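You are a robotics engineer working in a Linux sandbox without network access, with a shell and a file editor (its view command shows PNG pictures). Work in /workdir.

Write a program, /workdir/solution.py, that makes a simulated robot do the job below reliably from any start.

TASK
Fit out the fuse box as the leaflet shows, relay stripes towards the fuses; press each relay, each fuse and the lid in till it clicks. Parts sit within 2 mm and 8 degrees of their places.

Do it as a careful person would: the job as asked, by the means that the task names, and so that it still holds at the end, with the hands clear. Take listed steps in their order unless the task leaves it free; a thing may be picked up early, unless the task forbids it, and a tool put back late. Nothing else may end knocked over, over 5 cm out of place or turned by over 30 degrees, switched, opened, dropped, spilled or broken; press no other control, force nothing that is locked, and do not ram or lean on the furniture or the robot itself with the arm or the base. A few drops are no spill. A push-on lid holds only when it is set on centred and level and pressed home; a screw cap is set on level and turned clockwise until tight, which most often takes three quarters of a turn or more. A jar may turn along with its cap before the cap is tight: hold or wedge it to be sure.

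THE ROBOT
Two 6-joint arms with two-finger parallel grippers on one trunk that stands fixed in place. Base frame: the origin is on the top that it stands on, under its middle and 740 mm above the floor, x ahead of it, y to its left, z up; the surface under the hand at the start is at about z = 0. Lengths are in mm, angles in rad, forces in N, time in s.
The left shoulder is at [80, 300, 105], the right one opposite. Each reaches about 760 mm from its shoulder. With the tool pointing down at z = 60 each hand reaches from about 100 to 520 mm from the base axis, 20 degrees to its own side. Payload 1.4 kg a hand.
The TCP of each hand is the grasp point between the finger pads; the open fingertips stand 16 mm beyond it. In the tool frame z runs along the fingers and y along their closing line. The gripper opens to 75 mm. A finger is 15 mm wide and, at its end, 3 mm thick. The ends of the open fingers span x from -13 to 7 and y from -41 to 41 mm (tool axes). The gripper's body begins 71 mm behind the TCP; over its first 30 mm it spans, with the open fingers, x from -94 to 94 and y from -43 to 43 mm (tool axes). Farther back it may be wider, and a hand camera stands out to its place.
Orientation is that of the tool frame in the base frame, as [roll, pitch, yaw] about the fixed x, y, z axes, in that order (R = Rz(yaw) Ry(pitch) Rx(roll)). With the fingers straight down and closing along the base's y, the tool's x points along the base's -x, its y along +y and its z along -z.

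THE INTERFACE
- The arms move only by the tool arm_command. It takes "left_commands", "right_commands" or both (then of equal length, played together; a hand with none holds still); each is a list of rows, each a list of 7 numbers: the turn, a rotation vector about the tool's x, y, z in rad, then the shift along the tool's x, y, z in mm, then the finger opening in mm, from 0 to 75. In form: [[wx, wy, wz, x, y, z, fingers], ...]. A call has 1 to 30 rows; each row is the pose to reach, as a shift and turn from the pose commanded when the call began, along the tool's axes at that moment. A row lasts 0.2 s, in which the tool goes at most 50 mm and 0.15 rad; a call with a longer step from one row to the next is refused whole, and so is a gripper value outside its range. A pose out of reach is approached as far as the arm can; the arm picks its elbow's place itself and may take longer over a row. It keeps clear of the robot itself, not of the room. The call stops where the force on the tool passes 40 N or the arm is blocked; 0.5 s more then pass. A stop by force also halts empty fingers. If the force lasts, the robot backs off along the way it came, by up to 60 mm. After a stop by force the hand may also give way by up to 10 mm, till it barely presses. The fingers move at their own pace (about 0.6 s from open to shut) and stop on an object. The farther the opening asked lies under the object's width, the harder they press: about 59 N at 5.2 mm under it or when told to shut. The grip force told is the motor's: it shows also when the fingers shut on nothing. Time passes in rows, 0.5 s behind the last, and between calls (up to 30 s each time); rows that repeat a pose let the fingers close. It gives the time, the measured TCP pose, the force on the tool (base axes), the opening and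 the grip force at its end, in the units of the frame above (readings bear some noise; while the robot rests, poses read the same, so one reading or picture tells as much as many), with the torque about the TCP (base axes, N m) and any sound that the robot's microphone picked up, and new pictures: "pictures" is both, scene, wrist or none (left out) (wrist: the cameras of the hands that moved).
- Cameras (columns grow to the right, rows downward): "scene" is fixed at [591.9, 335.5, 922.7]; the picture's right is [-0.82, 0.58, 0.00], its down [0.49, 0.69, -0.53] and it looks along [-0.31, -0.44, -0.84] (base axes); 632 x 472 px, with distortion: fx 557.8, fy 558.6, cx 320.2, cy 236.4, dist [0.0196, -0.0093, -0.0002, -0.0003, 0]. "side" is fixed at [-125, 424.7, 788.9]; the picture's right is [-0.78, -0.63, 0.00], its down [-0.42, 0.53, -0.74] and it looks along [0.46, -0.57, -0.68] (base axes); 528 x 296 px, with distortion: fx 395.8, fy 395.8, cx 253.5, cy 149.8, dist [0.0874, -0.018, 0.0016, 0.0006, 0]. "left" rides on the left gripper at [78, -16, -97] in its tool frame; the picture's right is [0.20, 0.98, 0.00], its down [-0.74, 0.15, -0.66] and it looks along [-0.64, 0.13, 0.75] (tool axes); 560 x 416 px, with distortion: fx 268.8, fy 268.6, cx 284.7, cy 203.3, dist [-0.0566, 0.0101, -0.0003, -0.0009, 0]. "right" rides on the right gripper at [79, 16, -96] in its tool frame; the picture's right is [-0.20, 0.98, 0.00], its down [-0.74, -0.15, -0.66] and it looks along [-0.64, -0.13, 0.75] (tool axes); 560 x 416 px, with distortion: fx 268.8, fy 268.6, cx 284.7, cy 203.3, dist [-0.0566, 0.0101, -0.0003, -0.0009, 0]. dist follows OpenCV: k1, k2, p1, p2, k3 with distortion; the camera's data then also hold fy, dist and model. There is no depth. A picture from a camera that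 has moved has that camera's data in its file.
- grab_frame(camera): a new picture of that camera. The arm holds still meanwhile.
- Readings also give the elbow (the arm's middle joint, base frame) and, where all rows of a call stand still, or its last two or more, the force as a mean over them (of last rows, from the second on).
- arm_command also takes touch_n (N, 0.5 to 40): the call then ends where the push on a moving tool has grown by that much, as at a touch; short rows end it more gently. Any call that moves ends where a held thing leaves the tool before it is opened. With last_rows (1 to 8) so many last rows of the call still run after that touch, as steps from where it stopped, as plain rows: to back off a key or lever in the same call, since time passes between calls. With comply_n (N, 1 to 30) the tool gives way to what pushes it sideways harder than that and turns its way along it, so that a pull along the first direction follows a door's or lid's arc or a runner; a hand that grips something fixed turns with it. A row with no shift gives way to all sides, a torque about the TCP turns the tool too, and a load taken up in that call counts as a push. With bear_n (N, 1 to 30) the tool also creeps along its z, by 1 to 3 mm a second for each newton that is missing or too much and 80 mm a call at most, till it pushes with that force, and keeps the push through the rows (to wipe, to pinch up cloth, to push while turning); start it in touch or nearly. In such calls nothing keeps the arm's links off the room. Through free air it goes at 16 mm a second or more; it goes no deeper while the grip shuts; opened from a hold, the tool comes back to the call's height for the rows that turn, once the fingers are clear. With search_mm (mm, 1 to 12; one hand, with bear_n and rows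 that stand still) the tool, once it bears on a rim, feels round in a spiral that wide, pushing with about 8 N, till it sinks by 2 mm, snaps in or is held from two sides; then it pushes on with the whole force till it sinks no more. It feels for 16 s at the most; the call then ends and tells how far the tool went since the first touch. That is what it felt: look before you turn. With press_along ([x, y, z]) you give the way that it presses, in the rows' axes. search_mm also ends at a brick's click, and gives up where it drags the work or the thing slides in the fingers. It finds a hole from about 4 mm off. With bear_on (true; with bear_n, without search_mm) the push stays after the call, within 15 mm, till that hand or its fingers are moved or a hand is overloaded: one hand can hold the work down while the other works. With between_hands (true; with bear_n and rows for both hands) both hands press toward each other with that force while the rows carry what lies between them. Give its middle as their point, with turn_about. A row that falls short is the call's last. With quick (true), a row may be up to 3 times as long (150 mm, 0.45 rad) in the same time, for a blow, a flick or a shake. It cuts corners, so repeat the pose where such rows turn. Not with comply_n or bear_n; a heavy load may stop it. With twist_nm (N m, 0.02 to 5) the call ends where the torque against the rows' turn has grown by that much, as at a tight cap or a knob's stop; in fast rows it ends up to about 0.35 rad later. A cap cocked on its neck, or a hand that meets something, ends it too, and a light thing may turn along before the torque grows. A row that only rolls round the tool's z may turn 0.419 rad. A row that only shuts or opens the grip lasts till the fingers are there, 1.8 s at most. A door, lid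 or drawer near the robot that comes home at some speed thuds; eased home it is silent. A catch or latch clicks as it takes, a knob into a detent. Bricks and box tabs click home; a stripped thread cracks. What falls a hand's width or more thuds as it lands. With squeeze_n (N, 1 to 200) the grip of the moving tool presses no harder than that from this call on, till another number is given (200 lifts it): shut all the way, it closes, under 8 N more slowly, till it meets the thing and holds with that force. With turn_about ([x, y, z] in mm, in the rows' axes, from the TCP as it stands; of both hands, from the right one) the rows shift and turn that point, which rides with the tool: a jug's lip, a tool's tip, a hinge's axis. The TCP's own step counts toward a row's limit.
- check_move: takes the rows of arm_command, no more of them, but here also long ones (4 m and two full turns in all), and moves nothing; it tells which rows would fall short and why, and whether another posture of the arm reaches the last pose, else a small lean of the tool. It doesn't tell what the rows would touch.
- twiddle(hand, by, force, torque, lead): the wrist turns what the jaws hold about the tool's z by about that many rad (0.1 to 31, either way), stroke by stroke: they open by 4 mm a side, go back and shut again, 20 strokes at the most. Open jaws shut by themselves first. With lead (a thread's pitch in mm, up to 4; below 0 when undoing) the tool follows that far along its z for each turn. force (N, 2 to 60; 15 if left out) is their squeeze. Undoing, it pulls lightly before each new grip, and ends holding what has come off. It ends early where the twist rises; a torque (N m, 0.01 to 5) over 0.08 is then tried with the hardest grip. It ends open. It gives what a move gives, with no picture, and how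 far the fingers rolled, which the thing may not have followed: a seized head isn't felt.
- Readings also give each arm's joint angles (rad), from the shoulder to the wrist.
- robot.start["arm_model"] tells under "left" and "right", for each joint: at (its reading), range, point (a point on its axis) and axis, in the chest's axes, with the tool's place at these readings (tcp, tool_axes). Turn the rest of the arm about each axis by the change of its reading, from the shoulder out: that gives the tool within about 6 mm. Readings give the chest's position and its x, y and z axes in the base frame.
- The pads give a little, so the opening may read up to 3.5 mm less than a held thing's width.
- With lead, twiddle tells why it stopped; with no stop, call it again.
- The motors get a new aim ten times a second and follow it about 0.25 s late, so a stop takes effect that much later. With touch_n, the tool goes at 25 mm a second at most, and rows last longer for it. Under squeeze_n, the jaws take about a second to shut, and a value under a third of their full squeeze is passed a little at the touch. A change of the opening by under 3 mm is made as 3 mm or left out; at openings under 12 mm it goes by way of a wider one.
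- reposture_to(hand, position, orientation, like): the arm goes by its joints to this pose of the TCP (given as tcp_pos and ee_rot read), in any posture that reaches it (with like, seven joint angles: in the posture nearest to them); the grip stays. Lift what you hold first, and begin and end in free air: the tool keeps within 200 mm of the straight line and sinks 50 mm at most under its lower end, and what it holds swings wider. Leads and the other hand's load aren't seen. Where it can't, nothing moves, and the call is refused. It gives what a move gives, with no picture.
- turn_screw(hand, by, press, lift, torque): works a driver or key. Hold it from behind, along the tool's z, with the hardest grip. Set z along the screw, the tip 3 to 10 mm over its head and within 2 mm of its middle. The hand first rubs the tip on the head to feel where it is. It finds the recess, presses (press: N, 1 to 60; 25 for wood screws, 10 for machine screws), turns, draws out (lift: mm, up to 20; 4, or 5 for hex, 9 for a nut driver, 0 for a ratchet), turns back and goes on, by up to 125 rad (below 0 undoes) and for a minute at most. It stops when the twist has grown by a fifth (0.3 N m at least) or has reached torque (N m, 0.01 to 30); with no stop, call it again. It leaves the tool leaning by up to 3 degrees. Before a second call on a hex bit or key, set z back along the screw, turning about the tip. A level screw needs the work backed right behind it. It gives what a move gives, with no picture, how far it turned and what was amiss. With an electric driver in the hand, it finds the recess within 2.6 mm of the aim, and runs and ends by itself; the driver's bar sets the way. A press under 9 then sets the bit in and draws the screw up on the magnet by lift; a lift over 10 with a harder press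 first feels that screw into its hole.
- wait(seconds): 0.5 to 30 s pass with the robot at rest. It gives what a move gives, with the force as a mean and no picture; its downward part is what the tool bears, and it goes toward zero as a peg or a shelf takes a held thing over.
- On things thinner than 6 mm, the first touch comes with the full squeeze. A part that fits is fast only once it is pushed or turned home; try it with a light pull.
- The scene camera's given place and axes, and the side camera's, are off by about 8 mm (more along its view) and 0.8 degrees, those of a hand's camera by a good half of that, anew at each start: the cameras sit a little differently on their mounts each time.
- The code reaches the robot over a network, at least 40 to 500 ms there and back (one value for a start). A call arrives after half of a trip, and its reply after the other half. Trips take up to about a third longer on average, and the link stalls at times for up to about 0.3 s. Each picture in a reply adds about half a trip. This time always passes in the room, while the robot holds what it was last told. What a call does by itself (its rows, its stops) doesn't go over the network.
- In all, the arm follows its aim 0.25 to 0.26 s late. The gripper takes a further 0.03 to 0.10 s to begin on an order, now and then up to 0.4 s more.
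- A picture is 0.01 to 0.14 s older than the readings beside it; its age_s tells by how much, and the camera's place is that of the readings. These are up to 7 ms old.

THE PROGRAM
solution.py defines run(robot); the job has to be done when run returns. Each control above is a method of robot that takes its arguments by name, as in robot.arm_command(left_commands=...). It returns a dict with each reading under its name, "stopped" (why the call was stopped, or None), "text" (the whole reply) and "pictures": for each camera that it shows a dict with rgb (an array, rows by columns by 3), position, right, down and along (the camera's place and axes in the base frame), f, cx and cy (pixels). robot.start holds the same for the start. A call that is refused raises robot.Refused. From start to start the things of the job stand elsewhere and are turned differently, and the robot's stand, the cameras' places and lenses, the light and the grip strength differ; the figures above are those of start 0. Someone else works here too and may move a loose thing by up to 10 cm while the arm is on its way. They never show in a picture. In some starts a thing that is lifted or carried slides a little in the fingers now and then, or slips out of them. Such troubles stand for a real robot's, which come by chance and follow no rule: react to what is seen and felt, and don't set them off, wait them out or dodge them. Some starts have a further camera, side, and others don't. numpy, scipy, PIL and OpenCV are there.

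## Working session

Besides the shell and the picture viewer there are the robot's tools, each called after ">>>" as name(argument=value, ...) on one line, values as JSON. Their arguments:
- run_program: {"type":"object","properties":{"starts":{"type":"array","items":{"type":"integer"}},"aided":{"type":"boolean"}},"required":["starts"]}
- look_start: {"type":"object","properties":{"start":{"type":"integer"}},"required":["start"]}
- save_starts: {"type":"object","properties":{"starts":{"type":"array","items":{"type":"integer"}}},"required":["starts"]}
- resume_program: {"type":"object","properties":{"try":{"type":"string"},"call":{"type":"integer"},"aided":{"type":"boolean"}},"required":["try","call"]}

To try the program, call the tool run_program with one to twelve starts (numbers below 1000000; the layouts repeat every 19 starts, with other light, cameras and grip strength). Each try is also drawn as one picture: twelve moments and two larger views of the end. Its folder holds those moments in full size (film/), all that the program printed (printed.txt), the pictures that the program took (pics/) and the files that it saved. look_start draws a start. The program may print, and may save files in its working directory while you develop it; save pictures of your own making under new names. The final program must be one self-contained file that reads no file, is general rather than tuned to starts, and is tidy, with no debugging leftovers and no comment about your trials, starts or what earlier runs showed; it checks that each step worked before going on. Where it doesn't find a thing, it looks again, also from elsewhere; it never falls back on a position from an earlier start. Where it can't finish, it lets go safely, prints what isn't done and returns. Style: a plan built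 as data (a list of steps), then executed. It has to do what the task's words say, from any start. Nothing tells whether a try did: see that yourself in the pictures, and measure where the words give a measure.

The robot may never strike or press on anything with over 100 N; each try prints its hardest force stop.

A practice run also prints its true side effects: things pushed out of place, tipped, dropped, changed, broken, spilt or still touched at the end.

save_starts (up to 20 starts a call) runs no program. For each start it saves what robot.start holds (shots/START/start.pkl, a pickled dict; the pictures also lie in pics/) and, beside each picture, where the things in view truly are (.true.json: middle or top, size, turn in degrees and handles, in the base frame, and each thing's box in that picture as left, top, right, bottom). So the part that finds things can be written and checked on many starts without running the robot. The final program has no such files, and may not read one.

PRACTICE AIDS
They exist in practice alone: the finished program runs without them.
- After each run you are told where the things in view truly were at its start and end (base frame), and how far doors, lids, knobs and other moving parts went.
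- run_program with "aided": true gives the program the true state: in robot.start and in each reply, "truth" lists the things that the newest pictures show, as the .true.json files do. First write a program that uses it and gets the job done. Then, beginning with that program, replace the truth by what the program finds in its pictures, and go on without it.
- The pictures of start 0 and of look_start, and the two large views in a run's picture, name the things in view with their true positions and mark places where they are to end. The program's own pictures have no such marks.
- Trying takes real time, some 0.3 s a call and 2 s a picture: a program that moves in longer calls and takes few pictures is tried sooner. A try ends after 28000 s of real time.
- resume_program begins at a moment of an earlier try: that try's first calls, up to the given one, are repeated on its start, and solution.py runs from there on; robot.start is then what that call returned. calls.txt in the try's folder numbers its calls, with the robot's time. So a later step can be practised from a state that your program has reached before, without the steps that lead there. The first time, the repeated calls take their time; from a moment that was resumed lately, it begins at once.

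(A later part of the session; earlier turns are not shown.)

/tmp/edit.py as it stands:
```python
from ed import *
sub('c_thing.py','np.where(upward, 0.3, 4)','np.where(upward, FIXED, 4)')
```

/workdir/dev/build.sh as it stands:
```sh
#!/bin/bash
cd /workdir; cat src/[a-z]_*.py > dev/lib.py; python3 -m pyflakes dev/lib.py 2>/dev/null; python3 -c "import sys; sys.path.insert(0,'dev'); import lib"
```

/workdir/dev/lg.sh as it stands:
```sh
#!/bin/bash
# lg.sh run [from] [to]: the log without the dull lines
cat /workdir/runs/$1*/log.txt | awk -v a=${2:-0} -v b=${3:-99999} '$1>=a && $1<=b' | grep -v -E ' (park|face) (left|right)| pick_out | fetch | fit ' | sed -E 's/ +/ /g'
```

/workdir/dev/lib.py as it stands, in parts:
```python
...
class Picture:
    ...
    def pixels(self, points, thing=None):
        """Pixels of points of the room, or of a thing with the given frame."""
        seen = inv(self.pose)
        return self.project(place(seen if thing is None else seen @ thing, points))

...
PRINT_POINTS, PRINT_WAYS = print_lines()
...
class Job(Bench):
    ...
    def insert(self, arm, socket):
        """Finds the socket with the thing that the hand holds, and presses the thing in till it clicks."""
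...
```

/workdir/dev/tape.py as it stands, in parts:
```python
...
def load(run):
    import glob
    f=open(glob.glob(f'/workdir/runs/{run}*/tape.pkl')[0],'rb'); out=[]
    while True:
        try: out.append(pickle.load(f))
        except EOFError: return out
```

```bash
cd /workdir; dev/lg.sh 032_start24 0 99999 | cut -c1-170 | head -120
```

```text
 0 0.0 === STEP 0 find the things
 0 0.0 survey
 0 0.0 fit_camera left
 1 0.0 fit_camera right
 5 3.8 calibrate right
 5 3.8 find_box right
 8 6.6 view_box right pic 64
 8 6.6 -> True
 10 9.8 view_box right pic 64
 10 9.8 -> True
 13 20.9 view_box right pic 64
 13 20.9 -> True
 16 24.5 view_box right pic 64
 16 24.5 -> True
 20 38.8 view_box right pic 24
 20 38.8 -> True
 23 40.9 view_box right pic 24
 23 40.9 -> True
 25 43.7 view_box right pic 24
 25 43.7 -> True
 28 51.1 view_box right pic 24
 28 51.1 -> True
 28 51.1 -> list7
 30 56.3 calibrate left
 33 60.8 view_box left pic 64
 33 60.8 -> True
 36 69.9 view_box left pic 64
 36 69.9 -> True
 38 74.7 view_box left pic 64
 38 74.7 -> True
 41 81.6 view_box left pic 24
 41 81.6 -> True
 43 83.9 view_box left pic 24
 43 83.9 -> True
 45 86.1 view_box left pic 24
 45 86.1 -> True
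 47 89.8 view_box left pic 24
 47 89.8 -> True
 47 89.8 -> list7
 47 89.8 look_around left list14
 62 118.7 TROUBLE no place to look from
 72 132.1 TROUBLE no place to look from
 72 132.1 look_around right list25
 86 161.9 TROUBLE no place to look from
 88 166.0 TROUBLE no place to look from
 90 171.6 TROUBLE no place to look from
 90 171.6 take_stock list32
 90 171.6 part <blue [399.4 -56.9 4.3] z[-0.3 -0.9 0. ] fit0.95>
 90 171.6 part <green [344.4 261.3 4.3] z[ 1. 0.2 -0. ] fit0.94>
 90 171.6 part <teal [472.9 99.6 14. ] z[-0. -1. 0.] fit0.88>
 90 171.6 part <yellow [280.9 296.4 4.3] z[-1. -0.1 0. ] fit0.87>
 90 171.6 part <red [ 97.1 165. 4.3] z[-1. 0.3 0. ] fit0.86>
 90 171.6 part <red [ 348.2 -137.2 4.3] z[ 0.9 0.5 -0. ] fit0.76>
 90 171.6 part <yellow [217.5 210.4 4.3] z[-0.1 1. -0. ] fit0.64>
 90 171.6 part <green [274.3 67.7 31. ] z[0. 0. 1.] fit0.55>
 90 171.6 part <grey [337. 122.5 33. ] z[-0. -0. 1.] fit0.55>
 90 171.6 part <white [337.9 59.6 33. ] z[-0. 0. 1.] fit0.52>
 90 171.6 part <orange [274.7 114. 31. ] z[-0. -0. 1.] fit0.47>
 90 171.6 part <grey [250.3 229.8 14. ] z[-0.2 1. 0. ] fit0.31>
 90 171.6 part <black [ 308.8 -516.2 64. ] z[0. 0. 1.] fit1.00>
 91 190.8 === STEP 1 relay 1, grey
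 91 190.8 inspect <grey [337. 122.5 33. ] z[-0. -0. 1.] fit0.55>
 95 198.6 -> <grey [335.4 121.7 33. ] z[0. 0. 1.] fit0.50>
 95 198.6 -> <grey [335.4 121.7 33. ] z[0. 0. 1.] fit0.50>
 96 202.4 pick <grey [335.4 121.7 33. ] z[0. 0. 1.] fit0.50> <grip left w28 o42 ready0 s6.9>
 98 207.6 follow moved [ 0. 0. -0.5 -0.3 0.4 -0. ] <grey [335.8 122.1 33. ] z[-0. -0. 1.] fit0.50> true grey relay [337. 122. 28.]
 100 215.1 shut left <grey [335.8 122.1 33. ] z[-0. -0. 1.] fit0.50> [ 0. 0. -90.1 335.8 122.1 20. ] 28.00
 103 217.8 held grey moved [-0. 0. 0. -0.2 0.1 -0.2] share 0.67 at [334.9 121.8 87.9] true grey relay [335. 122. 82.]
 103 217.8 lay_down left
 107 228.3 inspect <grey [440.3 261.2 14. ] z[-0. 1. 0.] fit1.00>
 109 229.7 -> <grey [439.5 260.6 14. ] z[-0.1 1. -0. ] fit0.46>
 109 229.7 -> <grey [439.5 260.6 14. ] z[-0.1 1. -0. ] fit0.46>
 110 231.7 pick <grey [439.5 260.6 14. ] z[-0.1 1. -0. ] fit0.46> <grip left w28 o42 ready1 s6.1>
 112 237.3 follow moved [-3.3 -0. 0. 0. -0.4 -0.4] <grey [439.9 260.3 14. ] z[-0. 1. -0.] fit0.46> true grey relay [440. 254. 14.]
 114 244.9 shut left <grey [439.9 260.3 14. ] z[-0. 1. -0.] fit0.46> [-67.2 -70.6 -67.2 440.5 247.3 14. ] 28.00
 117 248.2 held grey moved [-0. -0. -0. 0.5 -0.1 0.4] share 0.82 at [439.1 261.3 65. ] true grey relay [439. 255. 65.]
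 117 248.2 hand_over [ 0. 0. 0. -93. 30. 0.]
 117 248.2 offer [ 0. 0. 0. -93. 30. 0.]
 120 254.7 held grey moved [ 0. -0. -0. -0. -0.1 -0. ] share 0.79 at [281.6 -5.3 77.6] true grey relay [287. -3. 75.]
 124 262.9 offered moved [ 0. 0. 0. 0.2 1.5 -2.2] share 0.76 [0.56, -0.56, -0.73, -0.64]
 124 262.9 -> ([119.3 119.3 -15.7 0. 3.6 28.5] [ 72.1 3.9 -118.4 293.7 -0.7 69.9])
 125 267.2 shut right <grey [ 7.2 -0.2 8. ] z[ 1. -0. -0.2] fit1.00> [ 72.1 3.9 -118.4 293.7 -0.7 69.9] 28.00
 131 274.0 held grey moved [ 0. 0. -0. -0.1 0.1 -0.1] share 0.84 at [283.7 -5.9 76.5] true grey relay [287. -3. 74.]
 131 274.0 insert right [ 0. 0. 0. -93. 30. 0.]
 131 274.0 hover right [ 0. 0. 0. -93. 30. 0.]
 135 284.2 held grey moved [-0. 0. 0. -0. 0. 0.] share 0.00 at [ 171.2 -291.9 122.1] true grey relay [ 173. -294. 116.]
 137 286.6 find_box right
 137 286.6 TROUBLE no place to look from
 137 286.6 TROUBLE no place to look from
 140 290.4 view_box right pic 8
 140 290.4 -> True
 143 294.4 held grey moved [-0. -0. -0. -0. -0. 0.] share 0.00 at [ 170.5 -291.8 123.1] true grey relay [ 172. -293. 117.]
 145 296.8 find_box right
 145 296.8 TROUBLE no place to look from
 145 296.8 TROUBLE no place to look from
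 148 300.6 view_box right pic 8
 148 300.6 -> True
 151 304.4 held grey moved [-0. 0. -0. -0. 0. 0.] share 0.00 at [ 170.9 -291.3 122.2] true grey relay [ 173. -292. 116.]
 153 306.9 find_box right
 153 306.9 TROUBLE no place to look from
 153 306.9 TROUBLE no place to look from
 156 310.4 view_box right pic 8
 156 310.4 -> True
 156 310.4 TROUBLE the socket can't be made out
 156 310.4 recover
 156 310.4 lay_down right
 161 322.8 inspect <grey [424.9 250.8 14. ] z[-0.9 -0.5 0. ] fit1.00>
 165 334.3 -> <grey [423.3 250.9 14. ] z[-0.7 -0.7 -0. ] fit0.70>
 165 334.3 -> <grey [423.3 250.9 14. ] z[-0.7 -0.7 -0. ] fit0.70>
 166 337.9 pick <grey [423.3 250.9 14. ] z[-0.7 -0.7 -0. ] fit0.70> <grip left w28 o42 ready1 s6.4>
 168 340.4 follow moved [ 1. 0. -0. -0. 0.8 -0.7] <grey [423.4 251.8 14. ] z[-0.7 -0.7 0. ] fit0.70> true grey relay [427. 255. 14.]
 170 348.1 shut left <grey [423.4 251.8 14. ] z[-0.7 -0.7 0. ] fit0.70> [ 34.7 -85.1 34.7 432.7 260.9 14. ] 28.00
 173 350.8 held grey moved [-0. -0. -0. -0.2 -0.3 -0.1] share 0.96 at [423.1 252.4 67.5] true grey relay [427. 255. 67.]
 173 350.8 hand_over [ 0. 0. 0. -93. 30. 0.]
 173 350.8 offer [ 0. 0. 0. -93. 30. 0.]
 175 354.0 held grey moved [-0. -0. 0. 0.1 0.2 0. ] share 0.90 at [325.9 -16.4 88. ] true grey relay [332. -16. 84.]
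 179 361.6 offered moved [ 0. -0. 0. 1. 1.5 -2.4] share 0.82 [0.63, -0.63, -0.75, -0.65]
 179 361.6 -> ([119.3 119.3 -15.7 0. 3.6 28.5] [ 71.7 -17.6 -120. 339.2 -16.3 80.1])
 180 365.9 shut right <grey [ 5.4 -0.1 7.3] z[ 1. -0. -0.2] fit1.00> [ 71.7 -17.6 -120. 339.2 -16.3 80.1] 28.00
 186 373.3 held grey moved [-0. 0. 0. -1.2 0.2 -0.9] share 0.86 at [326.8 -17.7 86.6] true grey relay [331. -17. 84.]
```

```bash
cd /workdir; cat src/d_arm.py src/f_rig.py
```

```text
# -------------------------------------------------------------------- an arm

SAG = rad([0.055, 0.04, 0.39, 0.3])  # of joints 2 to 5, for each unit of their load
PLAY = rad(0.11)  # of the first joint, to either side
# An arm's errors: joint offsets, the tool's turn and shift on the wrist, sag, the base's tilt and shift.
ERROR_SPREAD = np.r_[rad([0.5, 0.35, 0.6, 2.5, 2.5, 2.5, 0.3, 0.3, 0.3]), [0.4, 0.4, 0.6],
                     rad([0.015, 0.05, 0.06, 0.15, 0.2, 0.2]), [1.0] * 3]
REST = np.array([0, 0.45, 1.33, 1.4, math.pi / 2, 0])  # the posture in which the TCP reads true
STIFFNESS = 1000 * np.array([80, 80, 80, 10, 10, 10])  # of the joints, in N mm for a rad
TREMOR = rad([0.2, 0.2, 0.2, 0.3, 0.3, 0.3])  # a to and fro that frees the joints from their friction
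OPEN = 75.0


def bend(q, lag, errors):
    """How far the joints truly are from their readings: offsets, sag under load and play."""
    pitch = q[..., 1:4].sum(-1)
    wrist = np.sin(pitch) * (0.9 + 0.7 * np.sin(q[..., 4]))
    elbow = 5 * np.sin(q[..., 1] + q[..., 2] - FORE_BEND) + wrist
    loads = np.stack([8 * np.sin(q[..., 1]) + elbow, elbow, wrist, -np.cos(q[..., 4]) * np.cos(pitch)], -1)
    out = np.zeros_like(q) + errors[:6]
    out[..., 0] += lag
    out[..., 1:5] += loads * (SAG + errors[12:16])
    return out


def fittings(side, errors):
    """The true frames of an arm's base and of its tool, each from where it should be."""
    base, tool = frame([*errors[16:18] + rad([-0.17 * side, -0.85]), 0, 0, 0, 0]), frame(errors[6:12]) @ shift(0.7, 0, -1.1)
    drift = (base @ forward(side, REST + bend(REST, 0, errors)) @ frame(errors[6:12]) - forward(side, REST))[:3, 3]
    return shift(*errors[18:] - drift) @ base, tool


class Arm:
    """An arm's state and error model. Frames are true ones, joint angles are as read."""

    def __init__(self, name):
        self.name, self.side = name, {"left": -1, "right": 1}[name]
        self.set_errors(np.zeros(len(ERROR_SPREAD)))
        self.mount = MOUNTS[name]
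        self.q, self.lag = None, 0.0
        self.aim = None  # the pose last commanded, where it is known
        self.jaws = OPEN  # the opening asked for
        self.load = None  # what it carries
        self.casts = []  # the colour cast of its camera's pictures
        self.barred = []  # joint angles that the robot won't take

    def set_errors(self, errors):
        self.errors = errors
        self.base, self.flange = fittings(self.side, errors)

    def read(self, reply):
        self.reading = shift(*reply[self.name + "_tcp_pos"])
        self.reading[:3, :3] = Rotation.from_euler("xyz", reply[self.name + "_ee_rot"]).as_matrix()
        q = inverse(self.side, self.reading)
        self.passed([q if np.isfinite(q).all() else np.delete(reply[self.name + "_joint angles"], 2)])
        self.opening = reply[self.name + "_opening"]
        self.force = np.array(reply[self.name + "_wrist_force"])

    def passed(self, path):
        for q in path:
            if self.q is not None:
                self.lag = np.clip(self.lag - (q[0] - self.q[0]), -PLAY, PLAY)
            self.q = q

    def links(self, q):
        *links, tool = chain(self.side, q + bend(q, self.lag, self.errors))
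        return [self.base @ T for T in (*links, tool @ self.flange)]

    @property
    def tool(self):
        return self.links(self.q)[-1]

    def joints(self, T):
        """The readings at which the tool is truly at the frame(s) T."""
        true = inverse(self.side, inv(self.base) @ T @ inv(self.flange))
        lag = np.clip(self.lag - (true[..., 0] - self.errors[0] - self.lag - self.q[0]), -PLAY, PLAY)
        return true - bend(true - bend(true, lag, self.errors), lag, self.errors)

    def slack(self, T):
        q = self.joints(T)
        return np.minimum(slack(q), slack(q + self.errors[:6]) + 0.03)

    def over(self, T, height):
        """The frame T raised, and leaned about the pads as far as the joints need that."""
        lean, way = grid(rad(np.arange(0, 16, 2.5)), rad(np.arange(0, 360, 30)))
        leans = turn(2, way) @ turn(1, lean) @ turn(2, -way)
        frames = shift(*spot(T, PAD) + [0, 0, height]) @ leans @ shift(*-spot(T, PAD)) @ T
        return frames[np.argmax(np.minimum(self.slack(frames), 0.07) - 0.1 * lean)]

    def pressing(self, T, point, force):
        """The joint angles to ask for, so that the tool stays at T while a point of it bears down with a force."""
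        q = self.joints(T)
        levers = (spot(forward(self.side, q + 1e-4 * np.eye(6)), point) - spot(forward(self.side, q), point)) / 1e-4
        return q - force * levers[:, 2] / STIFFNESS

    def rows(self, path):
        """Rows for arm_command that lead through the given joint angles."""
        rows = [np.zeros(6)]
        for step in inv(self.reading if self.aim is None else self.aim) @ forward(self.side, path):
            row = six(step)
            if np.linalg.norm(row[:3] - rows[-1][:3]) > math.pi:  # past half a turn
                row[:3] *= 1 - 2 * math.pi / np.linalg.norm(row[:3])
            rows.append(row)
        return [[*row.tolist(), float(self.jaws)] for row in rows[1:]]


def calibrate(arms, boxes, views):
    """Fits the arms' errors and the places the box has had to all views of its print."""
    count = 2 * len(ERROR_SPREAD)
    groups = [(k, arm, [view for view in views if view["arm"] == arm.name]) for k, arm in enumerate(arms)]
    groups = [(k, arm, {key: np.array([view[key] for view in own]) for key in own[0]}) for k, arm, own in groups if own]

    def unpack(x):
        moves = x[count:].reshape(-1, 3) * [30, 30, 0.2]
        return x[:count].reshape(2, -1) * ERROR_SPREAD, np.array(boxes) @ planar(*moves.T)

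    def misses(x):
        errors, places = unpack(x)
        out = [x * 0.7]
        for k, arm, own in groups:
            base, flange = fittings(arm.side, errors[k])
            tools = base @ forward(arm.side, own["q"] + bend(own["q"], own["lag"], errors[k])) @ flange
            miss = inv(tools @ arm.mount @ own["seen"]) @ places[own["place"]]
            miss = np.c_[Rotation.from_matrix(miss[:, :3, :3]).as_rotvec(), miss[:, :3, 3]]
            out.append((own["weight"] @ miss[..., None]).ravel())
        return np.concatenate(out)

    start = np.r_[np.ravel([arm.errors / ERROR_SPREAD for arm in arms]), np.zeros(3 * len(boxes))]
    errors, places = unpack(least_squares(misses, start, loss="soft_l1", f_scale=2, max_nfev=12).x)
    for arm, own in zip(arms, errors):
        arm.set_errors(own)
    return list(places)


def view_weight(tool, box, sharpness):
    """Whitens a view's miss, in the box's frame: the picture's own blur plus the arm's scatter."""
    T = inv(box) @ tool
    carry = np.kron(np.eye(2), T[:3, :3])
    carry[3:, :3] = np.cross(T[:3, 3], T[:3, :3].T).T
    scatter = carry @ np.diag(np.r_[rad([0.15] * 3), [0.4] * 3] ** 2) @ carry.T
    return np.linalg.cholesky(inv(inv(sharpness + 1e-3 * np.eye(6)) + scatter)).T


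# ------------------------------------------------------------------ moving

def paced(way, side, stride):
    """Rows along a way of joint angles: eased at both ends, `stride` mm at the most."""
    frames = forward(side, way)
    moves = np.linalg.norm(np.diff(frames[:, :3, 3], axis=0), axis=1) / stride
    turns = Rotation.from_matrix(np.swapaxes(frames[:-1, :3, :3], 1, 2) @ frames[1:, :3, :3]).magnitude() / 0.135
    covered = np.r_[0, np.cumsum(np.maximum(moves, turns) + 1e-9)]
    count = math.ceil(covered[-1] + (1 if covered[-1] > 1.5 else 0))
    speeds = np.ones(count)
    speeds[[0, -1]] = 0.5
    marks = np.cumsum(speeds) / speeds.sum() * covered[-1]
    return np.stack([np.interp(marks, covered, joint) for joint in way.T], -1)


class Rig:
    """Both arms, their way to the robot and the blocks that they keep clear of."""

    def __init__(self, robot):
        self.robot = robot
        self.left, self.right = self.arms = [Arm("left"), Arm("right")]
        self.routes = 0
        self.clicked = False  # whether the last that was heard of a push fit was that it took
        self.note(robot.start)

    def note(self, reply):
        for sound in re.findall("snap|pop", str(reply.get("heard"))):
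            self.clicked = sound == "snap"
        for arm in self.arms:
            arm.read(reply)

    def other(self, arm):
        return self.right if arm is self.left else self.left

    def blocks(self, without=()):
        raise NotImplementedError

    def room_at(self, arm, without=(), alone=False, fingers=True, shy=15):
        """A function that tells, for joint angles, how many mm the arm and its load stay clear.

        The robot keeps a distance from its own body, which is allowed for with `shy` mm.
        """
        blocks = self.blocks(without)
        others, other_radii = arm_balls(self.other(arm), self.other(arm).q)
        coarse = (other_radii > 5) | (np.arange(len(others)) % 5 == 0)
        others, other_radii = others[coarse], np.maximum(other_radii[coarse], 7)

        def room(q):
            points, radii = arm_balls(arm, q, fingers)
            least = np.minimum(body_room(points, radii) - shy, barred_room(arm, q))
            points, radii = points[..., 3:, :], radii[3:]
            least = np.min([least, distance(points, radii, blocks), (points[..., 2] - radii).min(-1)], 0)
            return least if alone else np.minimum(least, apart(points, radii, others, other_radii) - 5)

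        return room

    def send(self, arm, path, trembling=0, then=()):
        """Plays rows of joint angles; gives the reason why they were stopped, if they were.

        A tremor that dies away is laid on the last so many rows; the rows `then` follow these.
        """
        swings = np.r_[np.zeros(len(path) - trembling), np.linspace(1, 0, trembling), np.zeros(len(then))]
        path = np.vstack([path, *then])
        shaken = path + np.outer(swings * (-1) ** np.arange(len(path)), TREMOR)
        for k in range(0, len(path), 30):
            piece = shaken[k:k + 30]
            try:
                reply = self.robot.arm_command(**{arm.name + "_commands": arm.rows(piece)})
            except self.robot.Refused as refusal:
                arm.aim = None
                raise Trouble(f"a move was refused: {refusal}") from refusal
            stop = reply["stopped"] or next((why for key, why in reply.items() if "out of reach" in key), None)
            known = not stop and arm.aim is not None
            if known:
                arm.passed(path[k:k + 30])
            arm.aim = forward(arm.side, piece[-1]) if known else None
            self.note(reply)
            if stop:
                return stop
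        return None

    def permitted(self, arm, path):
        """Whether the robot would take these joint angles; it is asked where they come near its body."""
        if body_room(*arm_balls(arm, path)).min() > 60:
            return True
        path = path[np.linspace(0, len(path) - 1, min(len(path), 30)).round().astype(int)]
        try:
            short = re.search(r"\(row (\d+):", self.robot.check_move(**{arm.name + "_commands": arm.rows(path)})["text"])
        except self.robot.Refused:
            return True
        if short:
            arm.barred.append(path[int(short[1]) - 1])
        return not short

    def anchor(self, arm):
        """Commands the pose that the arm is in, so that the command is known again; in free air only."""
        aim = forward(arm.side, np.clip(arm.q, JOINT_LOW + 0.02, JOINT_HIGH - 0.02))
        try:
            self.note(self.robot.reposture_to(
                hand=arm.name, position=aim[:3, 3].tolist(), like=np.insert(arm.q, 2, 0).tolist(),
                orientation=Rotation.from_matrix(aim[:3, :3]).as_euler("xyz").tolist()))
            arm.aim = aim
        except self.robot.Refused:
            arm.aim = None

    def aimed(self, arm):
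        """The joint angles from which the next move starts."""
        return arm.q if arm.aim is None else inverse(arm.side, arm.aim)

    def way_to(self, arm, goal, margin=14, then=None):
        """Rows of a free way to a frame, from which the arm can go straight on to the frame `then`."""
        if arm.slack(goal) < 0:
            raise Trouble("out of reach")
        if arm.aim is None:
            self.anchor(arm)
        last = arm.joints(blend(goal, goal if then is None else then, 4))
        for _ in range(5):
            if barred_room(arm, last).min() < 0:
                break
            self.routes += 1
            corners = route(self.aimed(arm), arm.joints(goal), self.room_at(arm), margin, self.routes)
            legs = [paced(np.linspace(a, b, 60), arm.side, 42) for a, b in zip(corners, corners[1:])]
            path = np.vstack([row for leg in legs for row in (leg, leg[-1:])])
            if self.permitted(arm, np.vstack([path, last])):
                return path
        raise Trouble("too near the robot's body")

    def travel(self, arm, goal, margin=14, then=None):
        stop = self.send(arm, self.way_to(arm, goal, margin, then))
        if stop:
            raise Trouble(f"stopped on the way: {stop}")

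    def straight(self, arm, goal, stride):
        """Rows of the straight way to a frame."""
        start = self.aimed(arm)
        way = np.vstack([start, arm.joints(blend(arm.links(start)[-1], goal, 24))])
        if not np.isfinite(way).all():
            raise Trouble("out of reach")
        return paced(way, arm.side, stride)

    def line(self, arm, goal, stride=20):
        """Goes straight to a frame; gives the reason why it was stopped, if it was."""
        return self.send(arm, self.straight(arm, goal, stride))

    def ease(self, arm, goal, stride=20):
        """As line, but comes to rest closer to the frame than friction would let it."""
        way = self.straight(arm, goal, stride)
        return self.send(arm, np.vstack([way, np.tile(way[-1], (12, 1))]), 12)

    def grip(self, arm, opening):
        if opening != arm.jaws:
            arm.jaws = opening
            self.send(arm, np.array([self.aimed(arm)]))

    def rise(self, arm, height):
        """Goes up, at first straight, also where the command lies deeper than the tool."""
        bottom = arm.tool[2, 3]
        for _ in range(4):
            lack = bottom + height - arm.tool[2, 3]
            start = arm.links(self.aimed(arm))[-1]
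            steps = [step for step in np.arange(lack + 3, 5, -6) if arm.slack(shift(z=step) @ start) > 0.03]
            goal = shift(z=steps[0]) @ start if steps else arm.over(start, lack + 3)
            if lack < 6 or arm.slack(goal) < 0:
                break
            if self.line(arm, goal, 14) and arm.load is not None and arm.tool[2, 3] < bottom + 20:
                raise Trouble(f"the {arm.load.colour} {arm.load.kind} can't be lifted")
        if arm.aim is None:
            self.anchor(arm)

    def picture(self, arm):
        picture = Picture(self.robot.grab_frame(camera=arm.name)["pictures"][arm.name], arm.tool @ arm.mount)
        corners = arm_corners(arm, True) + arm_corners(self.other(arm), False)
        picture.solids = [solid(place(inv(picture.pose), points)) for points in corners]
        picture.arm, picture.q = arm, arm.q
        arm.casts.append(picture.wood[:2] - WOOD)
        picture.cast = np.median(arm.casts, 0)
        return picture

    def viewpoints(self, arm, target, distances, margin=25):
        """Free tool frames from which the camera has the target in clear view, and how steeply each looks."""
        yaw, tilt, roll, far = grid(rad(np.arange(0, 360, 15)), rad(np.arange(-45, 46, 15)), rad(np.arange(-30, 31, 15)), distances)
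        frames = turn(2, yaw) @ turn(0, roll) @ DOWN @ turn(1, tilt)
        sights = frames[:, :3, :3] @ arm.mount[:3, :3] @ [0, -0.26, 0.966]
        eyes = target - sights * far[:, None]
        frames[:, :3, 3] = eyes - frames[:, :3, :3] @ arm.mount[:3, 3]
        good = (sights[:, 2] < -0.55) & (arm.slack(frames) > 0.1)
        frames, sights, eyes = frames[good], sights[good], eyes[good]
        q = arm.joints(frames)
        good = self.room_at(arm)(q) > margin
        others = arm_balls(self.other(arm), self.other(arm).q)
        middles, radii = arm_balls(arm, q)
        for k in np.flatnonzero(good):
            good[k] = not (hidden(eyes[k], target[None], middles[k, :16], radii[:16] + 25)[0]
                           or hidden(eyes[k], target[None], others[0], others[1] + 25)[0])
        ways = target + (eyes[:, None] - target) * np.linspace(0.25, 0.9, 8)[:, None]
        good &= distance(ways, 0, self.blocks(("unknown",))) > 12
        return frames[good], -sights[good, 2]

    def face(self, arm, target, distances, margin=25, unlike=()):
        """Takes the camera to a steep view of the target that isn't far to go, nor like the given postures."""
        frames, steep = self.viewpoints(arm, np.array(target, float), distances, margin)
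        if not len(frames):
            raise Trouble("no place to look from")
        q = arm.joints(frames)
        scores = 3 * steep - 0.3 * np.linalg.norm((q - arm.q) * [1, 1, 1, 0.6, 0.6, 0.3], axis=1)
        scores += np.random.default_rng(self.routes).normal(0, 0.08, len(scores))
        if len(unlike):
            scores += 3 * np.linalg.norm((q[:, None] - unlike) * [1.5, 1.5, 1.5, 1, 1.3, 0.5], axis=-1).min(1)
        self.travel(arm, frames[scores.argmax()], margin - 5)
```

```bash
cd /workdir; cat dev/sh.py; ls runs/032_start24/d | head -30; cat > /tmp/a.py <<'E'
import sys; sys.path.insert(0,'/workdir/dev')
from lib import *
import pickle,glob
f=sorted(glob.glob('/workdir/runs/032_start24/d/*sight*'))[0]
p,box,socket,col,T,tool=pickle.load(open(f,'rb'))
im=p.rgb.copy()
fr=p.free
im2=(im*(0.4+0.6*fr[...,None])).astype(np.uint8)
for u in p.pixels(PRINT_POINTS,box): cv2.circle(im2,tuple(u.round().astype(int)),0,(255,0,255),-1)
print(len(p.solids), p.q)
cv2.imwrite('/workdir/v/a.png',np.hstack([im,im2])[...,::-1])
E
python3 /tmp/a.py
```

```text
import glob,cv2,numpy as np,sys
def sheet(fs,cols,out='/workdir/v/a.png'):
    ims=[cv2.imread(f) if isinstance(f,str) else f for f in fs]
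    while len(ims)%cols: ims.append(ims[0]*0)
    cv2.imwrite(out,np.vstack([np.hstack(ims[i:i+cols]) for i in range(0,len(ims),cols)]))
def rng(run,a,b,pat=''): return [f for f in sorted(glob.glob(f'/workdir/runs/{run}/o/*{pat}*')) if a<=int(f.split('/')[-1][:4])<=b]
if __name__=='__main__':
    fs=[]
    for a in sys.argv[2:]:
        r,x,y,*p=a.split(':'); fs+=rng(r,int(x),int(y),*p)
    sheet(fs,int(sys.argv[1])); print(len(fs))
0090_loose.pkl
0091_state1.pkl
0095_loose.pkl
0098_follow.pkl
0103_held.pkl
0109_loose.pkl
0112_follow.pkl
0117_held.pkl
0120_held.pkl
0124_offer.pkl
0131_held.pkl
0135_held.pkl
0135_sight.pkl
0143_held.pkl
0143_sight.pkl
0151_held.pkl
0151_sight.pkl
0165_loose.pkl
0168_follow.pkl
0173_held.pkl
0175_held.pkl
0179_offer.pkl
0186_held.pkl
0190_held.pkl
0190_sight.pkl
0198_held.pkl
0198_sight.pkl
0206_held.pkl
0206_sight.pkl
0220_loose.pkl
18 [ 0.07265867 -0.6604809   2.20709509  1.38197877  1.64519469  0.21917277]
```

View /workdir/v/a.png

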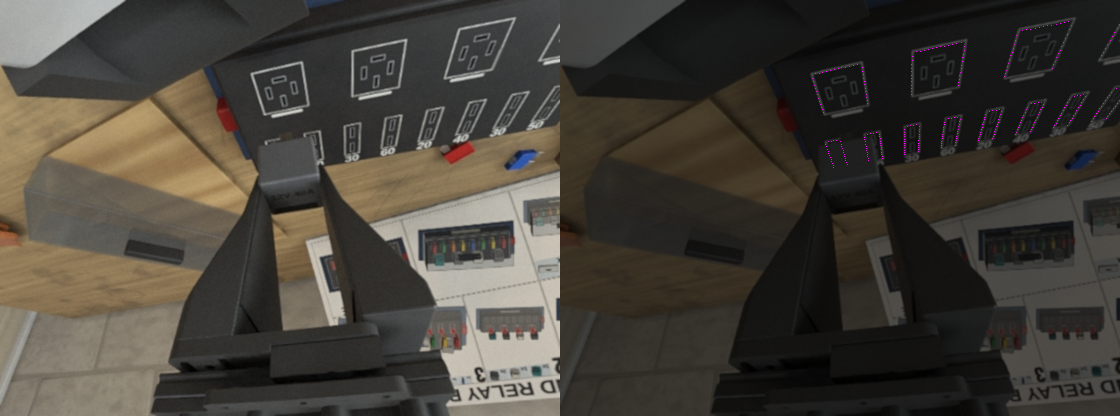

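```bash
cd /workdir; cat src/e_room.py
```

```text
# ------------------------------------------------------------ keeping clear

def finger_balls():
    """One finger as balls (x, y, z, radius), y counted from its pad."""
    balls = []
    for z in (14.6, 12, 9, 6, 2, -2, -7, -12, -18, -25, -33, -42, -52):
        radius = np.interp(-z, [-16, 10.8, 32, 52], [1.4, 3.8, 8.3, 12])
        back = np.interp(-z, [-16, 0, 18, 52], [-6, -20.2, -37, -92])
        xs = np.linspace(back + radius, 5 - radius, 2 + int((5 - back) / (1.3 * radius + 2.5)))
        balls += [(x, radius, z, radius) for x in xs]
    return np.array(balls)


FINGER_BALLS = finger_balls()
HAND_BALLS = np.array(
    [(x, y, -80, 19) for x in (-88, -64, -38, -12) for y in (-32, -11, 11, 32)]
    + [(-44, 0, z, 34) for z in (-115, -140, -165)]
    + [(x, 0, z, 24) for x, z in ((0, -125), (25, -135), (52, -135))]
    + [(84, y, z, 24) for y in (-12, 12) for z in (-106, -126)], float)
LINK_BALLS = [np.array(balls, float) for balls in (
    [(0, 0, z, 48) for z in (-60, -10)] + [(0, 0, z, 42) for z in np.linspace(40, UPPER, 6)],
    [(-x, 0, z, 40) for x, z in zip((35, 45, 35, 25, 10), np.linspace(45, FORE - 10, 5))],
    [(0, 0, -z, 38) for z in (0, 37, WRIST)])]


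def hand_balls(opening):
    finger = FINGER_BALLS + [0, opening / 2, 0, 0]
    return np.vstack([finger, finger * [1, -1, 1, 1], HAND_BALLS])


def block(T, low, high):
    """A cuboid between two corners, given in the frame T, as its middle's frame and its half sizes."""
    low, high = np.array(low, float), np.array(high, float)
    return T @ shift(*(low + high) / 2), (high - low) / 2


def block_balls(blocks, radius):
    """Balls that fill the given blocks."""
    balls = []
    for T, half in blocks:
        r = min(radius, half.min())
        axes = (np.linspace(r - h, h - r, 1 + math.ceil((h - r) / max(r, 2))) for h in half)
        points = place(T, np.stack(grid(*axes), -1))
        balls.append(np.c_[points, np.full(len(points), r)])
    return np.vstack(balls)


def distance(points, radii, blocks):
    """For each set of balls (..., n, 3), the least distance to any block."""
    least = np.full(points.shape[:-2], 999.0)
    points = points.astype(np.float32)
    for T, half in blocks:
        out = abs((points - T[:3, 3].astype(np.float32)) @ T[:3, :3].astype(np.float32)) - half.astype(np.float32)
        x, y, z = np.moveaxis(out, -1, 0)
        inner = np.minimum(np.maximum(np.maximum(x, y), z), 0)
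        outer = np.sqrt(np.maximum(x, 0) ** 2 + np.maximum(y, 0) ** 2 + np.maximum(z, 0) ** 2)
        least = np.minimum(least, (inner + outer - radii).min(-1))
    return least


def apart(points, radii, others, other_radii):
    """For each set of balls (..., n, 3), the least distance to the other balls (m, 3)."""
    squares = (points ** 2).sum(-1)[..., None] - 2 * points @ others.T + (others ** 2).sum(-1)
    return ((np.sqrt(np.maximum(squares, 0)) - other_radii).min(-1) - radii).min(-1)


def hidden(eye, points, middles, radii):
    """Which points the balls hide from the eye."""
    ways = points - eye
    lengths = np.linalg.norm(ways, axis=-1, keepdims=True)
    along = (ways / lengths) @ (middles - eye).T
    aside = ((middles - eye) ** 2).sum(-1) - along ** 2
    return ((aside < radii ** 2) & (along > 30) & (along < lengths)).any(-1)


def arm_balls(arm, q, fingers=True):
    """Middles and radii of the balls of an arm and its load at the joint angles q; the first two are its base."""
    shoulder, elbow, pitch, _, tool = arm.links(np.asarray(q))
    hand = hand_balls(max(arm.jaws, arm.opening))
    if not fingers:
        hand = hand[hand[:, 2] < -30]
    elif arm.load is not None:
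        hand = np.vstack([hand, arm.load.balls()])
    sets = list(zip((shoulder, elbow, pitch, tool), LINK_BALLS + [hand]))
    points = np.concatenate([place(T, balls[:, :3]) for T, balls in sets], -2)
    points[..., :2, :] = [(60, -300 * arm.side, 30), (60, -300 * arm.side, 85)]
    return points, np.concatenate([balls[:, 3] for _, balls in sets])


ROOM = np.eye(4)
ROBOT = [block(ROOM, [-250, -25, 0], [25, 25, 900]), block(ROOM, [-48, -48, 0], [48, 48, 70]),  # the mast
         block(ROOM, [24, -401, 0], [96, -199, 15]), block(ROOM, [24, 199, 0], [96, 401, 15])]  # the arms' plates
PEDESTALS = np.array([(60, y, z) for y in (-300, 300) for z in (30, 90)], float)
JOINT_WEIGHTS = np.array([1, 1, 1, 0.6, 0.5, 0.3])  # how much each joint moves the hand


def body_room(points, radii):
    """How far the hand, among an arm's balls, stays from the robot's fixed parts and from its upper arm."""
    hand, radii = points[..., 16:, :], radii[16:]
    upper = np.linalg.norm(hand[..., None, :] - points[..., None, 3:7, :], axis=-1).min(-1) - 38 - radii
    return np.min([distance(hand, radii, ROBOT), apart(hand, radii, PEDESTALS, 52), upper.min(-1)], 0)


def barred_room(arm, q):
    """Roughly how many mm joint angles stay from those that the robot won't take."""
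    ways = (np.asarray(q)[..., None, :] - np.reshape(arm.barred, (-1, 6))) * JOINT_WEIGHTS
    return 150 * np.linalg.norm(ways, axis=-1).min(-1, initial=9) - 15


def arm_corners(arm, own):
    """Sets of corners of the solids that make up an arm; from its `own` camera the wrist is out of sight."""
    shoulder, elbow, pitch, _, tool = arm.links(arm.q)
    ribs = [np.stack(grid([back, 5], [0, thick], [z]), -1)
            for back, thick, z in ((-6, 2.8, TIP), (-30.5, 7.7, -10.8), (-75, 31, -62), (-75, 31, -70))]
    sets = [(tool, (np.vstack(piece) + [0, arm.opening / 2, 0]) * [1, side, 1])
            for piece in (ribs[:2], ribs[1:]) for side in (-1, 1)]
    boxes = [(tool, [-100, 5], [-48, 48], [-100, -64]), (shoulder, [-75, 40], [-55, 55], [-105, 50]),
             (shoulder, [-45, 45], [-50, 50], [0, UPPER + 45]), (elbow, [-90, 40], [-45, 45], [0, FORE - 40])]
    if not own:
        boxes += [(pitch, [-45, 45], [-45, 45], [-WRIST - 45, 45]), (tool, [-85, 112], [-40, 40], [-190, -80])]
    return [place(T, points) for T, points in sets + [(T, np.stack(grid(*spans), -1)) for T, *spans in boxes]]


def route(start, goal, room_at, margin, seed):
    """Joint angles from start to goal between which the straight ways keep `margin` mm clear."""
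    random = np.random.default_rng(seed)
    weights, ends = JOINT_WEIGHTS, np.array([start, goal])
    tight = room_at(ends) - 2

    def clear(a, b):
        way = np.linspace(a, b, 3 + int(abs((b - a) * weights).max() / 0.035))
        near = np.linalg.norm((way[:, None] - ends) * weights, axis=-1)
        return (room_at(way) >= np.minimum(margin, (tight + 60 * near).min(1))).all()

    if clear(start, goal):
        return [start, goal]
    for spread in (0.25, 0.45, 0.8):
        nodes = start + (goal - start) * np.clip(random.uniform(-0.4, 1.4, (160, 1)), 0, 1)
        nodes += random.normal(size=nodes.shape) * spread * random.uniform(0.3, 1, (len(nodes), 1))
        nodes = np.clip(nodes, JOINT_LOW + [0.2, 0.2, 0.15, 0.15, 0.3, 0.1], JOINT_HIGH - [0.2, 0.2, 0.2, 0.15, 0.3, 0.1])
        nodes = np.vstack([ends, nodes[room_at(nodes) > margin + 5][:70]])
        costs = np.linalg.norm((nodes[:, None] - nodes) * weights, axis=-1) + 0.15
        costs[0, 1] = costs[1, 0] = 0
        passed = set()
        for _ in range(150):
            lengths, before = dijkstra(costs, indices=1, return_predecessors=True)
            if np.isinf(lengths[0]):
                break
            way = [0]
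            while way[-1] != 1:
                way.append(before[way[-1]])
            for a, b in zip(way, way[1:]):
                if (a, b) not in passed and not clear(nodes[a], nodes[b]):
                    costs[a, b] = costs[b, a] = 0
                    break
                passed.add((a, b))
            else:
                return list(nodes[way])
    raise Trouble("no free way")
```

```bash
cd /workdir; cat > /tmp/a.py <<'E'
import sys; sys.path.insert(0,'/workdir/dev')
from lib import *
import pickle,glob
f=sorted(glob.glob('/workdir/runs/032_start24/d/*sight*'))[0]
p,box,socket,col,T,tool=pickle.load(open(f,'rb'))
print([round(s[:,3].max()) for s in p.solids])
for s in p.solids: s[:,3]+=max(0,15-s[:,3].max())
im=p.rgb.copy()
fr=p.free
im2=(im*(0.4+0.6*fr[...,None])).astype(np.uint8)
cv2.imwrite('/workdir/v/a.png',im2[...,::-1])
E
python3 /tmp/a.py; dev/lg.sh 032_start25 0 99999 | grep -n -E 'TROUBLE|===|!!' | cut -c1-150 | grep -v snap
```

```text
[84, 84, 74, 74, 74, 57, -15, 180, 438, 546, 474, 546, 477, 451, 456, 461, 461, 485]
1: 0 0.0 === STEP 0 find the things
41: 55 132.2 TROUBLE no place to look from
42: 59 138.3 TROUBLE no place to look from
43: 61 141.6 TROUBLE no place to look from
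44: 61 141.6 TROUBLE no place to look from
45: 66 152.1 TROUBLE no place to look from
47: 77 172.1 TROUBLE no place to look from
48: 79 179.0 TROUBLE no place to look from
49: 83 189.2 TROUBLE no place to look from
64: 88 223.1 === STEP 1 relay 1, grey
110: 159 371.1 === STEP 2 relay 2, white
164: 243 560.1 === STEP 3 relay 3, grey
168: 277 633.4 TROUBLE no place to look from
169: 281 641.4 TROUBLE no place to look from
170: 283 644.5 TROUBLE no place to look from
172: 295 675.4 TROUBLE no place to look from
173: 298 683.6 TROUBLE no place to look from
174: 298 683.6 TROUBLE no place to look from
175: 298 683.6 TROUBLE no place to look from
176: 308 710.1 TROUBLE no place to look from
183: 321 746.2 TROUBLE no place to look from
184: 323 750.3 TROUBLE no place to look from
185: 332 765.7 TROUBLE no place to look from
186: 332 765.7 TROUBLE no place to look from
188: 359 822.8 TROUBLE no place to look from
189: 359 822.8 TROUBLE no place to look from
195: 385 898.9 TROUBLE no grey relay is to be seen
199: 400 928.3 TROUBLE no place to look from
200: 402 934.7 TROUBLE no place to look from
201: 404 938.2 TROUBLE no place to look from
202: 406 941.6 TROUBLE no place to look from
204: 410 951.8 TROUBLE no place to look from
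205: 427 981.7 TROUBLE no place to look from
206: 429 988.8 TROUBLE no place to look from
207: 431 995.6 TROUBLE no place to look from
208: 431 995.6 TROUBLE no place to look from
259: 508 1163.2 === STEP 4 relay 4, teal
295: 551 1252.3 === STEP 5 fuse 1, red
359: 615 1389.4 === STEP 6 fuse 2, yellow
423: 679 1527.8 === STEP 7 fuse 3, green
474: 749 1673.8 === STEP 8 fuse 4, blue
518: 817 1811.0 === STEP 9 fuse 5, yellow
576: 880 1939.0 === STEP 10 fuse 6, orange
590: 908 1990.5 TROUBLE the orange fuse is no longer where it was
597: 920 2014.8 TROUBLE the orange fuse is no longer where it was
604: 927 2031.2 TROUBLE the orange fuse is no longer where it was
611: 934 2044.9 TROUBLE the orange fuse is no longer where it was
```

View /workdir/v/a.png

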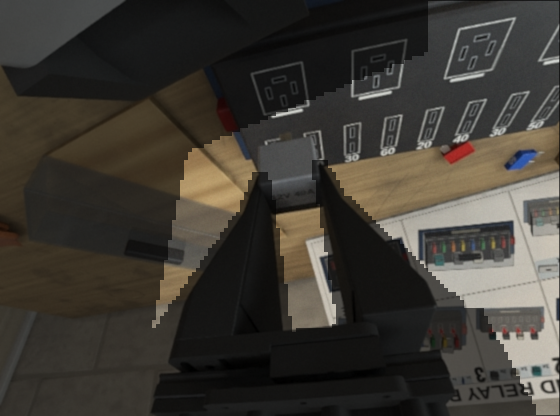

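```bash
cd /workdir; cat dev/e.sh; dev/lg.sh 032_start25 88 90 | cut -c1-150 | head -20;  dev/lg.sh 032_start25 243 450 | grep -v 'no place' | cut -c1-150 | head -40; dev/lg.sh 032_start25 880 940 | cut -c1-170; python3 dev/sh.py 4 032_start25:880:940
```

```text
#!/bin/bash
# runs an edit script from stdin, then builds
cd /workdir/dev; (echo "from ed import *"; cat) > /tmp/edit.py; PYTHONPATH=. python3 /tmp/edit.py && ./build.sh
 88 223.1 === STEP 1 relay 1, grey
 88 223.1 inspect <grey [337.3 222. 33. ] z[ 0. -0. 1.] fit0.76>
 243 560.1 === STEP 3 relay 3, grey
 243 560.1 inspect <grey [194.4 301.3 14. ] z[ 1. -0.1 -0. ] fit0.45>
 256 591.5 look_again
 256 591.5 look_around left ()
 283 644.5 look_around right list11
 308 710.1 find_box right
 311 716.5 view_box right pic 8
 311 716.5 -> True
 311 716.5 take_stock list20
 311 716.5 look_again
 311 716.5 look_around left ()
 337 776.7 look_around right list10
 369 843.3 find_box right
 372 846.6 view_box right pic 8
 372 846.6 -> True
 372 846.6 take_stock list22
 372 846.6 inspect <grey [198. 298.7 14. ] z[ 1. -0.1 0. ] fit0.49>
 385 898.9 TROUBLE no grey relay is to be seen
 385 898.9 recover
 385 898.9 look_again
 385 898.9 look_around left ()
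 408 947.3 look_around right list10
 431 995.6 find_box right
 433 999.5 view_box right pic 8
 433 999.5 -> True
 433 999.5 take_stock list19
 433 999.5 inspect <grey [194.6 306.4 14. ] z[ 1. -0.1 0. ] fit0.63>
 438 1024.6 -> <grey [194.8 299.6 14. ] z[ 1. -0.1 -0. ] fit0.95>
 438 1024.6 -> <grey [194.8 299.6 14. ] z[ 1. -0.1 -0. ] fit0.95>
 440 1028.0 pick <grey [194.8 299.6 14. ] z[ 1. -0.1 -0. ] fit0.95> <grip left w37 o51 ready0 s5.1>
 443 1032.8 follow moved [-0.7 0. 0. -0. 0.2 0.5] <grey [195.2 299.2 14. ] z[ 1. -0.1 -0. ] fit0.95> true grey relay [190. 302. 14.]
 445 1041.4 shut left <grey [195.2 299.2 14. ] z[ 1. -0.1 -0. ] fit0.95> [123.8 -7.2 123.8 182.3 300.7 14. ] 37.00
 448 1044.7 held grey moved [ 0. -0. -0. -0.6 -0.1 -0.4] share 0.94 at [194.8 299.8 70.1] true grey relay [190. 302. 70.]
 448 1044.7 lay_down left
 880 1939.0 === STEP 10 fuse 6, orange
 880 1939.0 inspect <orange [274.1 210.3 31. ] z[0. 0. 1.] fit0.87>
 885 1947.9 -> <orange [272.9 210.4 31. ] z[0. 0. 1.] fit0.85>
 885 1947.9 -> <orange [272.9 210.4 31. ] z[0. 0. 1.] fit0.85>
 887 1950.0 pick <orange [272.9 210.4 31. ] z[0. 0. 1.] fit0.85> <grip left w29 o43 ready0 s4.9>
 890 1954.9 follow moved [-0. 0. -1.1 -1.6 -1.3 -0. ] <orange [274.3 208.8 31. ] z[0. 0. 1.] fit0.85> true orange fuse [274. 213. 24.]
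 892 1963.3 shut left <orange [274.3 208.8 31. ] z[0. 0. 1.] fit0.85> [ -0. 0. 89. 274.3 208.8 20. ] 29.00
 895 1966.6 held orange moved [ 0. -0. -0. -0.3 0. -0.2] share 0.77 at [272.6 208.4 86.5] true orange fuse [272. 213. 80.]
 895 1966.6 lay_down left
 900 1977.7 inspect <orange [172.9 23.9 4.3] z[0.9 0.5 0. ] fit1.00>
 902 1980.2 -> <orange [165.2 16.9 4.3] z[ 1. 0.1 -0. ] fit0.54>
 902 1980.2 -> <orange [165.2 16.9 4.3] z[ 1. 0.1 -0. ] fit0.54>
 904 1982.0 pick <orange [165.2 16.9 4.3] z[ 1. 0.1 -0. ] fit0.54> <grip left w29 o43 ready1 s5.6>
 908 1990.5 follow moved [-0. 0. 0. 0. 0. 0.] <orange [165.2 16.9 4.3] z[ 1. 0.1 -0. ] fit0.54> true orange fuse [160. 16. 4.]
 908 1990.5 TROUBLE the orange fuse is no longer where it was
 908 1990.5 recover
 908 1990.5 inspect <orange [165.2 16.9 4.3] z[ 1. 0.1 -0. ] fit0.54>
 915 2004.1 -> <orange [166. 16.6 4.3] z[ 1. 0.1 -0. ] fit0.83>
 915 2004.1 -> <orange [166. 16.6 4.3] z[ 1. 0.1 -0. ] fit0.83>
 916 2004.1 pick <orange [166. 16.6 4.3] z[ 1. 0.1 -0. ] fit0.83> <grip left w29 o43 ready1 s5.6>
 920 2014.8 follow moved [ 0. -0. -0. -0. 0. 0.] <orange [166. 16.6 4.3] z[ 1. 0.1 -0. ] fit0.83> true orange fuse [160. 16. 4.]
 920 2014.8 TROUBLE the orange fuse is no longer where it was
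 920 2014.8 recover
 920 2014.8 inspect <orange [166. 16.6 4.3] z[ 1. 0.1 -0. ] fit0.83>
 923 2022.7 -> <orange [166.1 18. 4.3] z[ 1. 0.1 -0. ] fit0.98>
 923 2022.7 -> <orange [166.1 18. 4.3] z[ 1. 0.1 -0. ] fit0.98>
 924 2022.7 pick <orange [166.1 18. 4.3] z[ 1. 0.1 -0. ] fit0.98> <grip left w29 o43 ready1 s6.3>
 927 2031.2 follow moved [-0. -0. 0. 0. -0. 0.] <orange [166.1 18. 4.3] z[ 1. 0.1 -0. ] fit0.98> true orange fuse [160. 16. 4.]
 927 2031.2 TROUBLE the orange fuse is no longer where it was
 927 2031.2 recover
 927 2031.2 inspect <orange [166.1 18. 4.3] z[ 1. 0.1 -0. ] fit0.98>
 930 2038.0 -> <orange [166.5 17.7 4.3] z[1. 0.1 0. ] fit1.00>
 930 2038.0 -> <orange [166.5 17.7 4.3] z[1. 0.1 0. ] fit1.00>
 931 2038.0 pick <orange [166.5 17.7 4.3] z[1. 0.1 0. ] fit1.00> <grip left w29 o43 ready1 s6.1>
 934 2044.9 follow moved [-0. -0. 0. 0. -0. 0.] <orange [166.5 17.7 4.3] z[1. 0.1 0. ] fit1.00> true orange fuse [160. 16. 4.]
 934 2044.9 TROUBLE the orange fuse is no longer where it was
 934 2044.9 withdraw
 934 2044.9 recover
6
```

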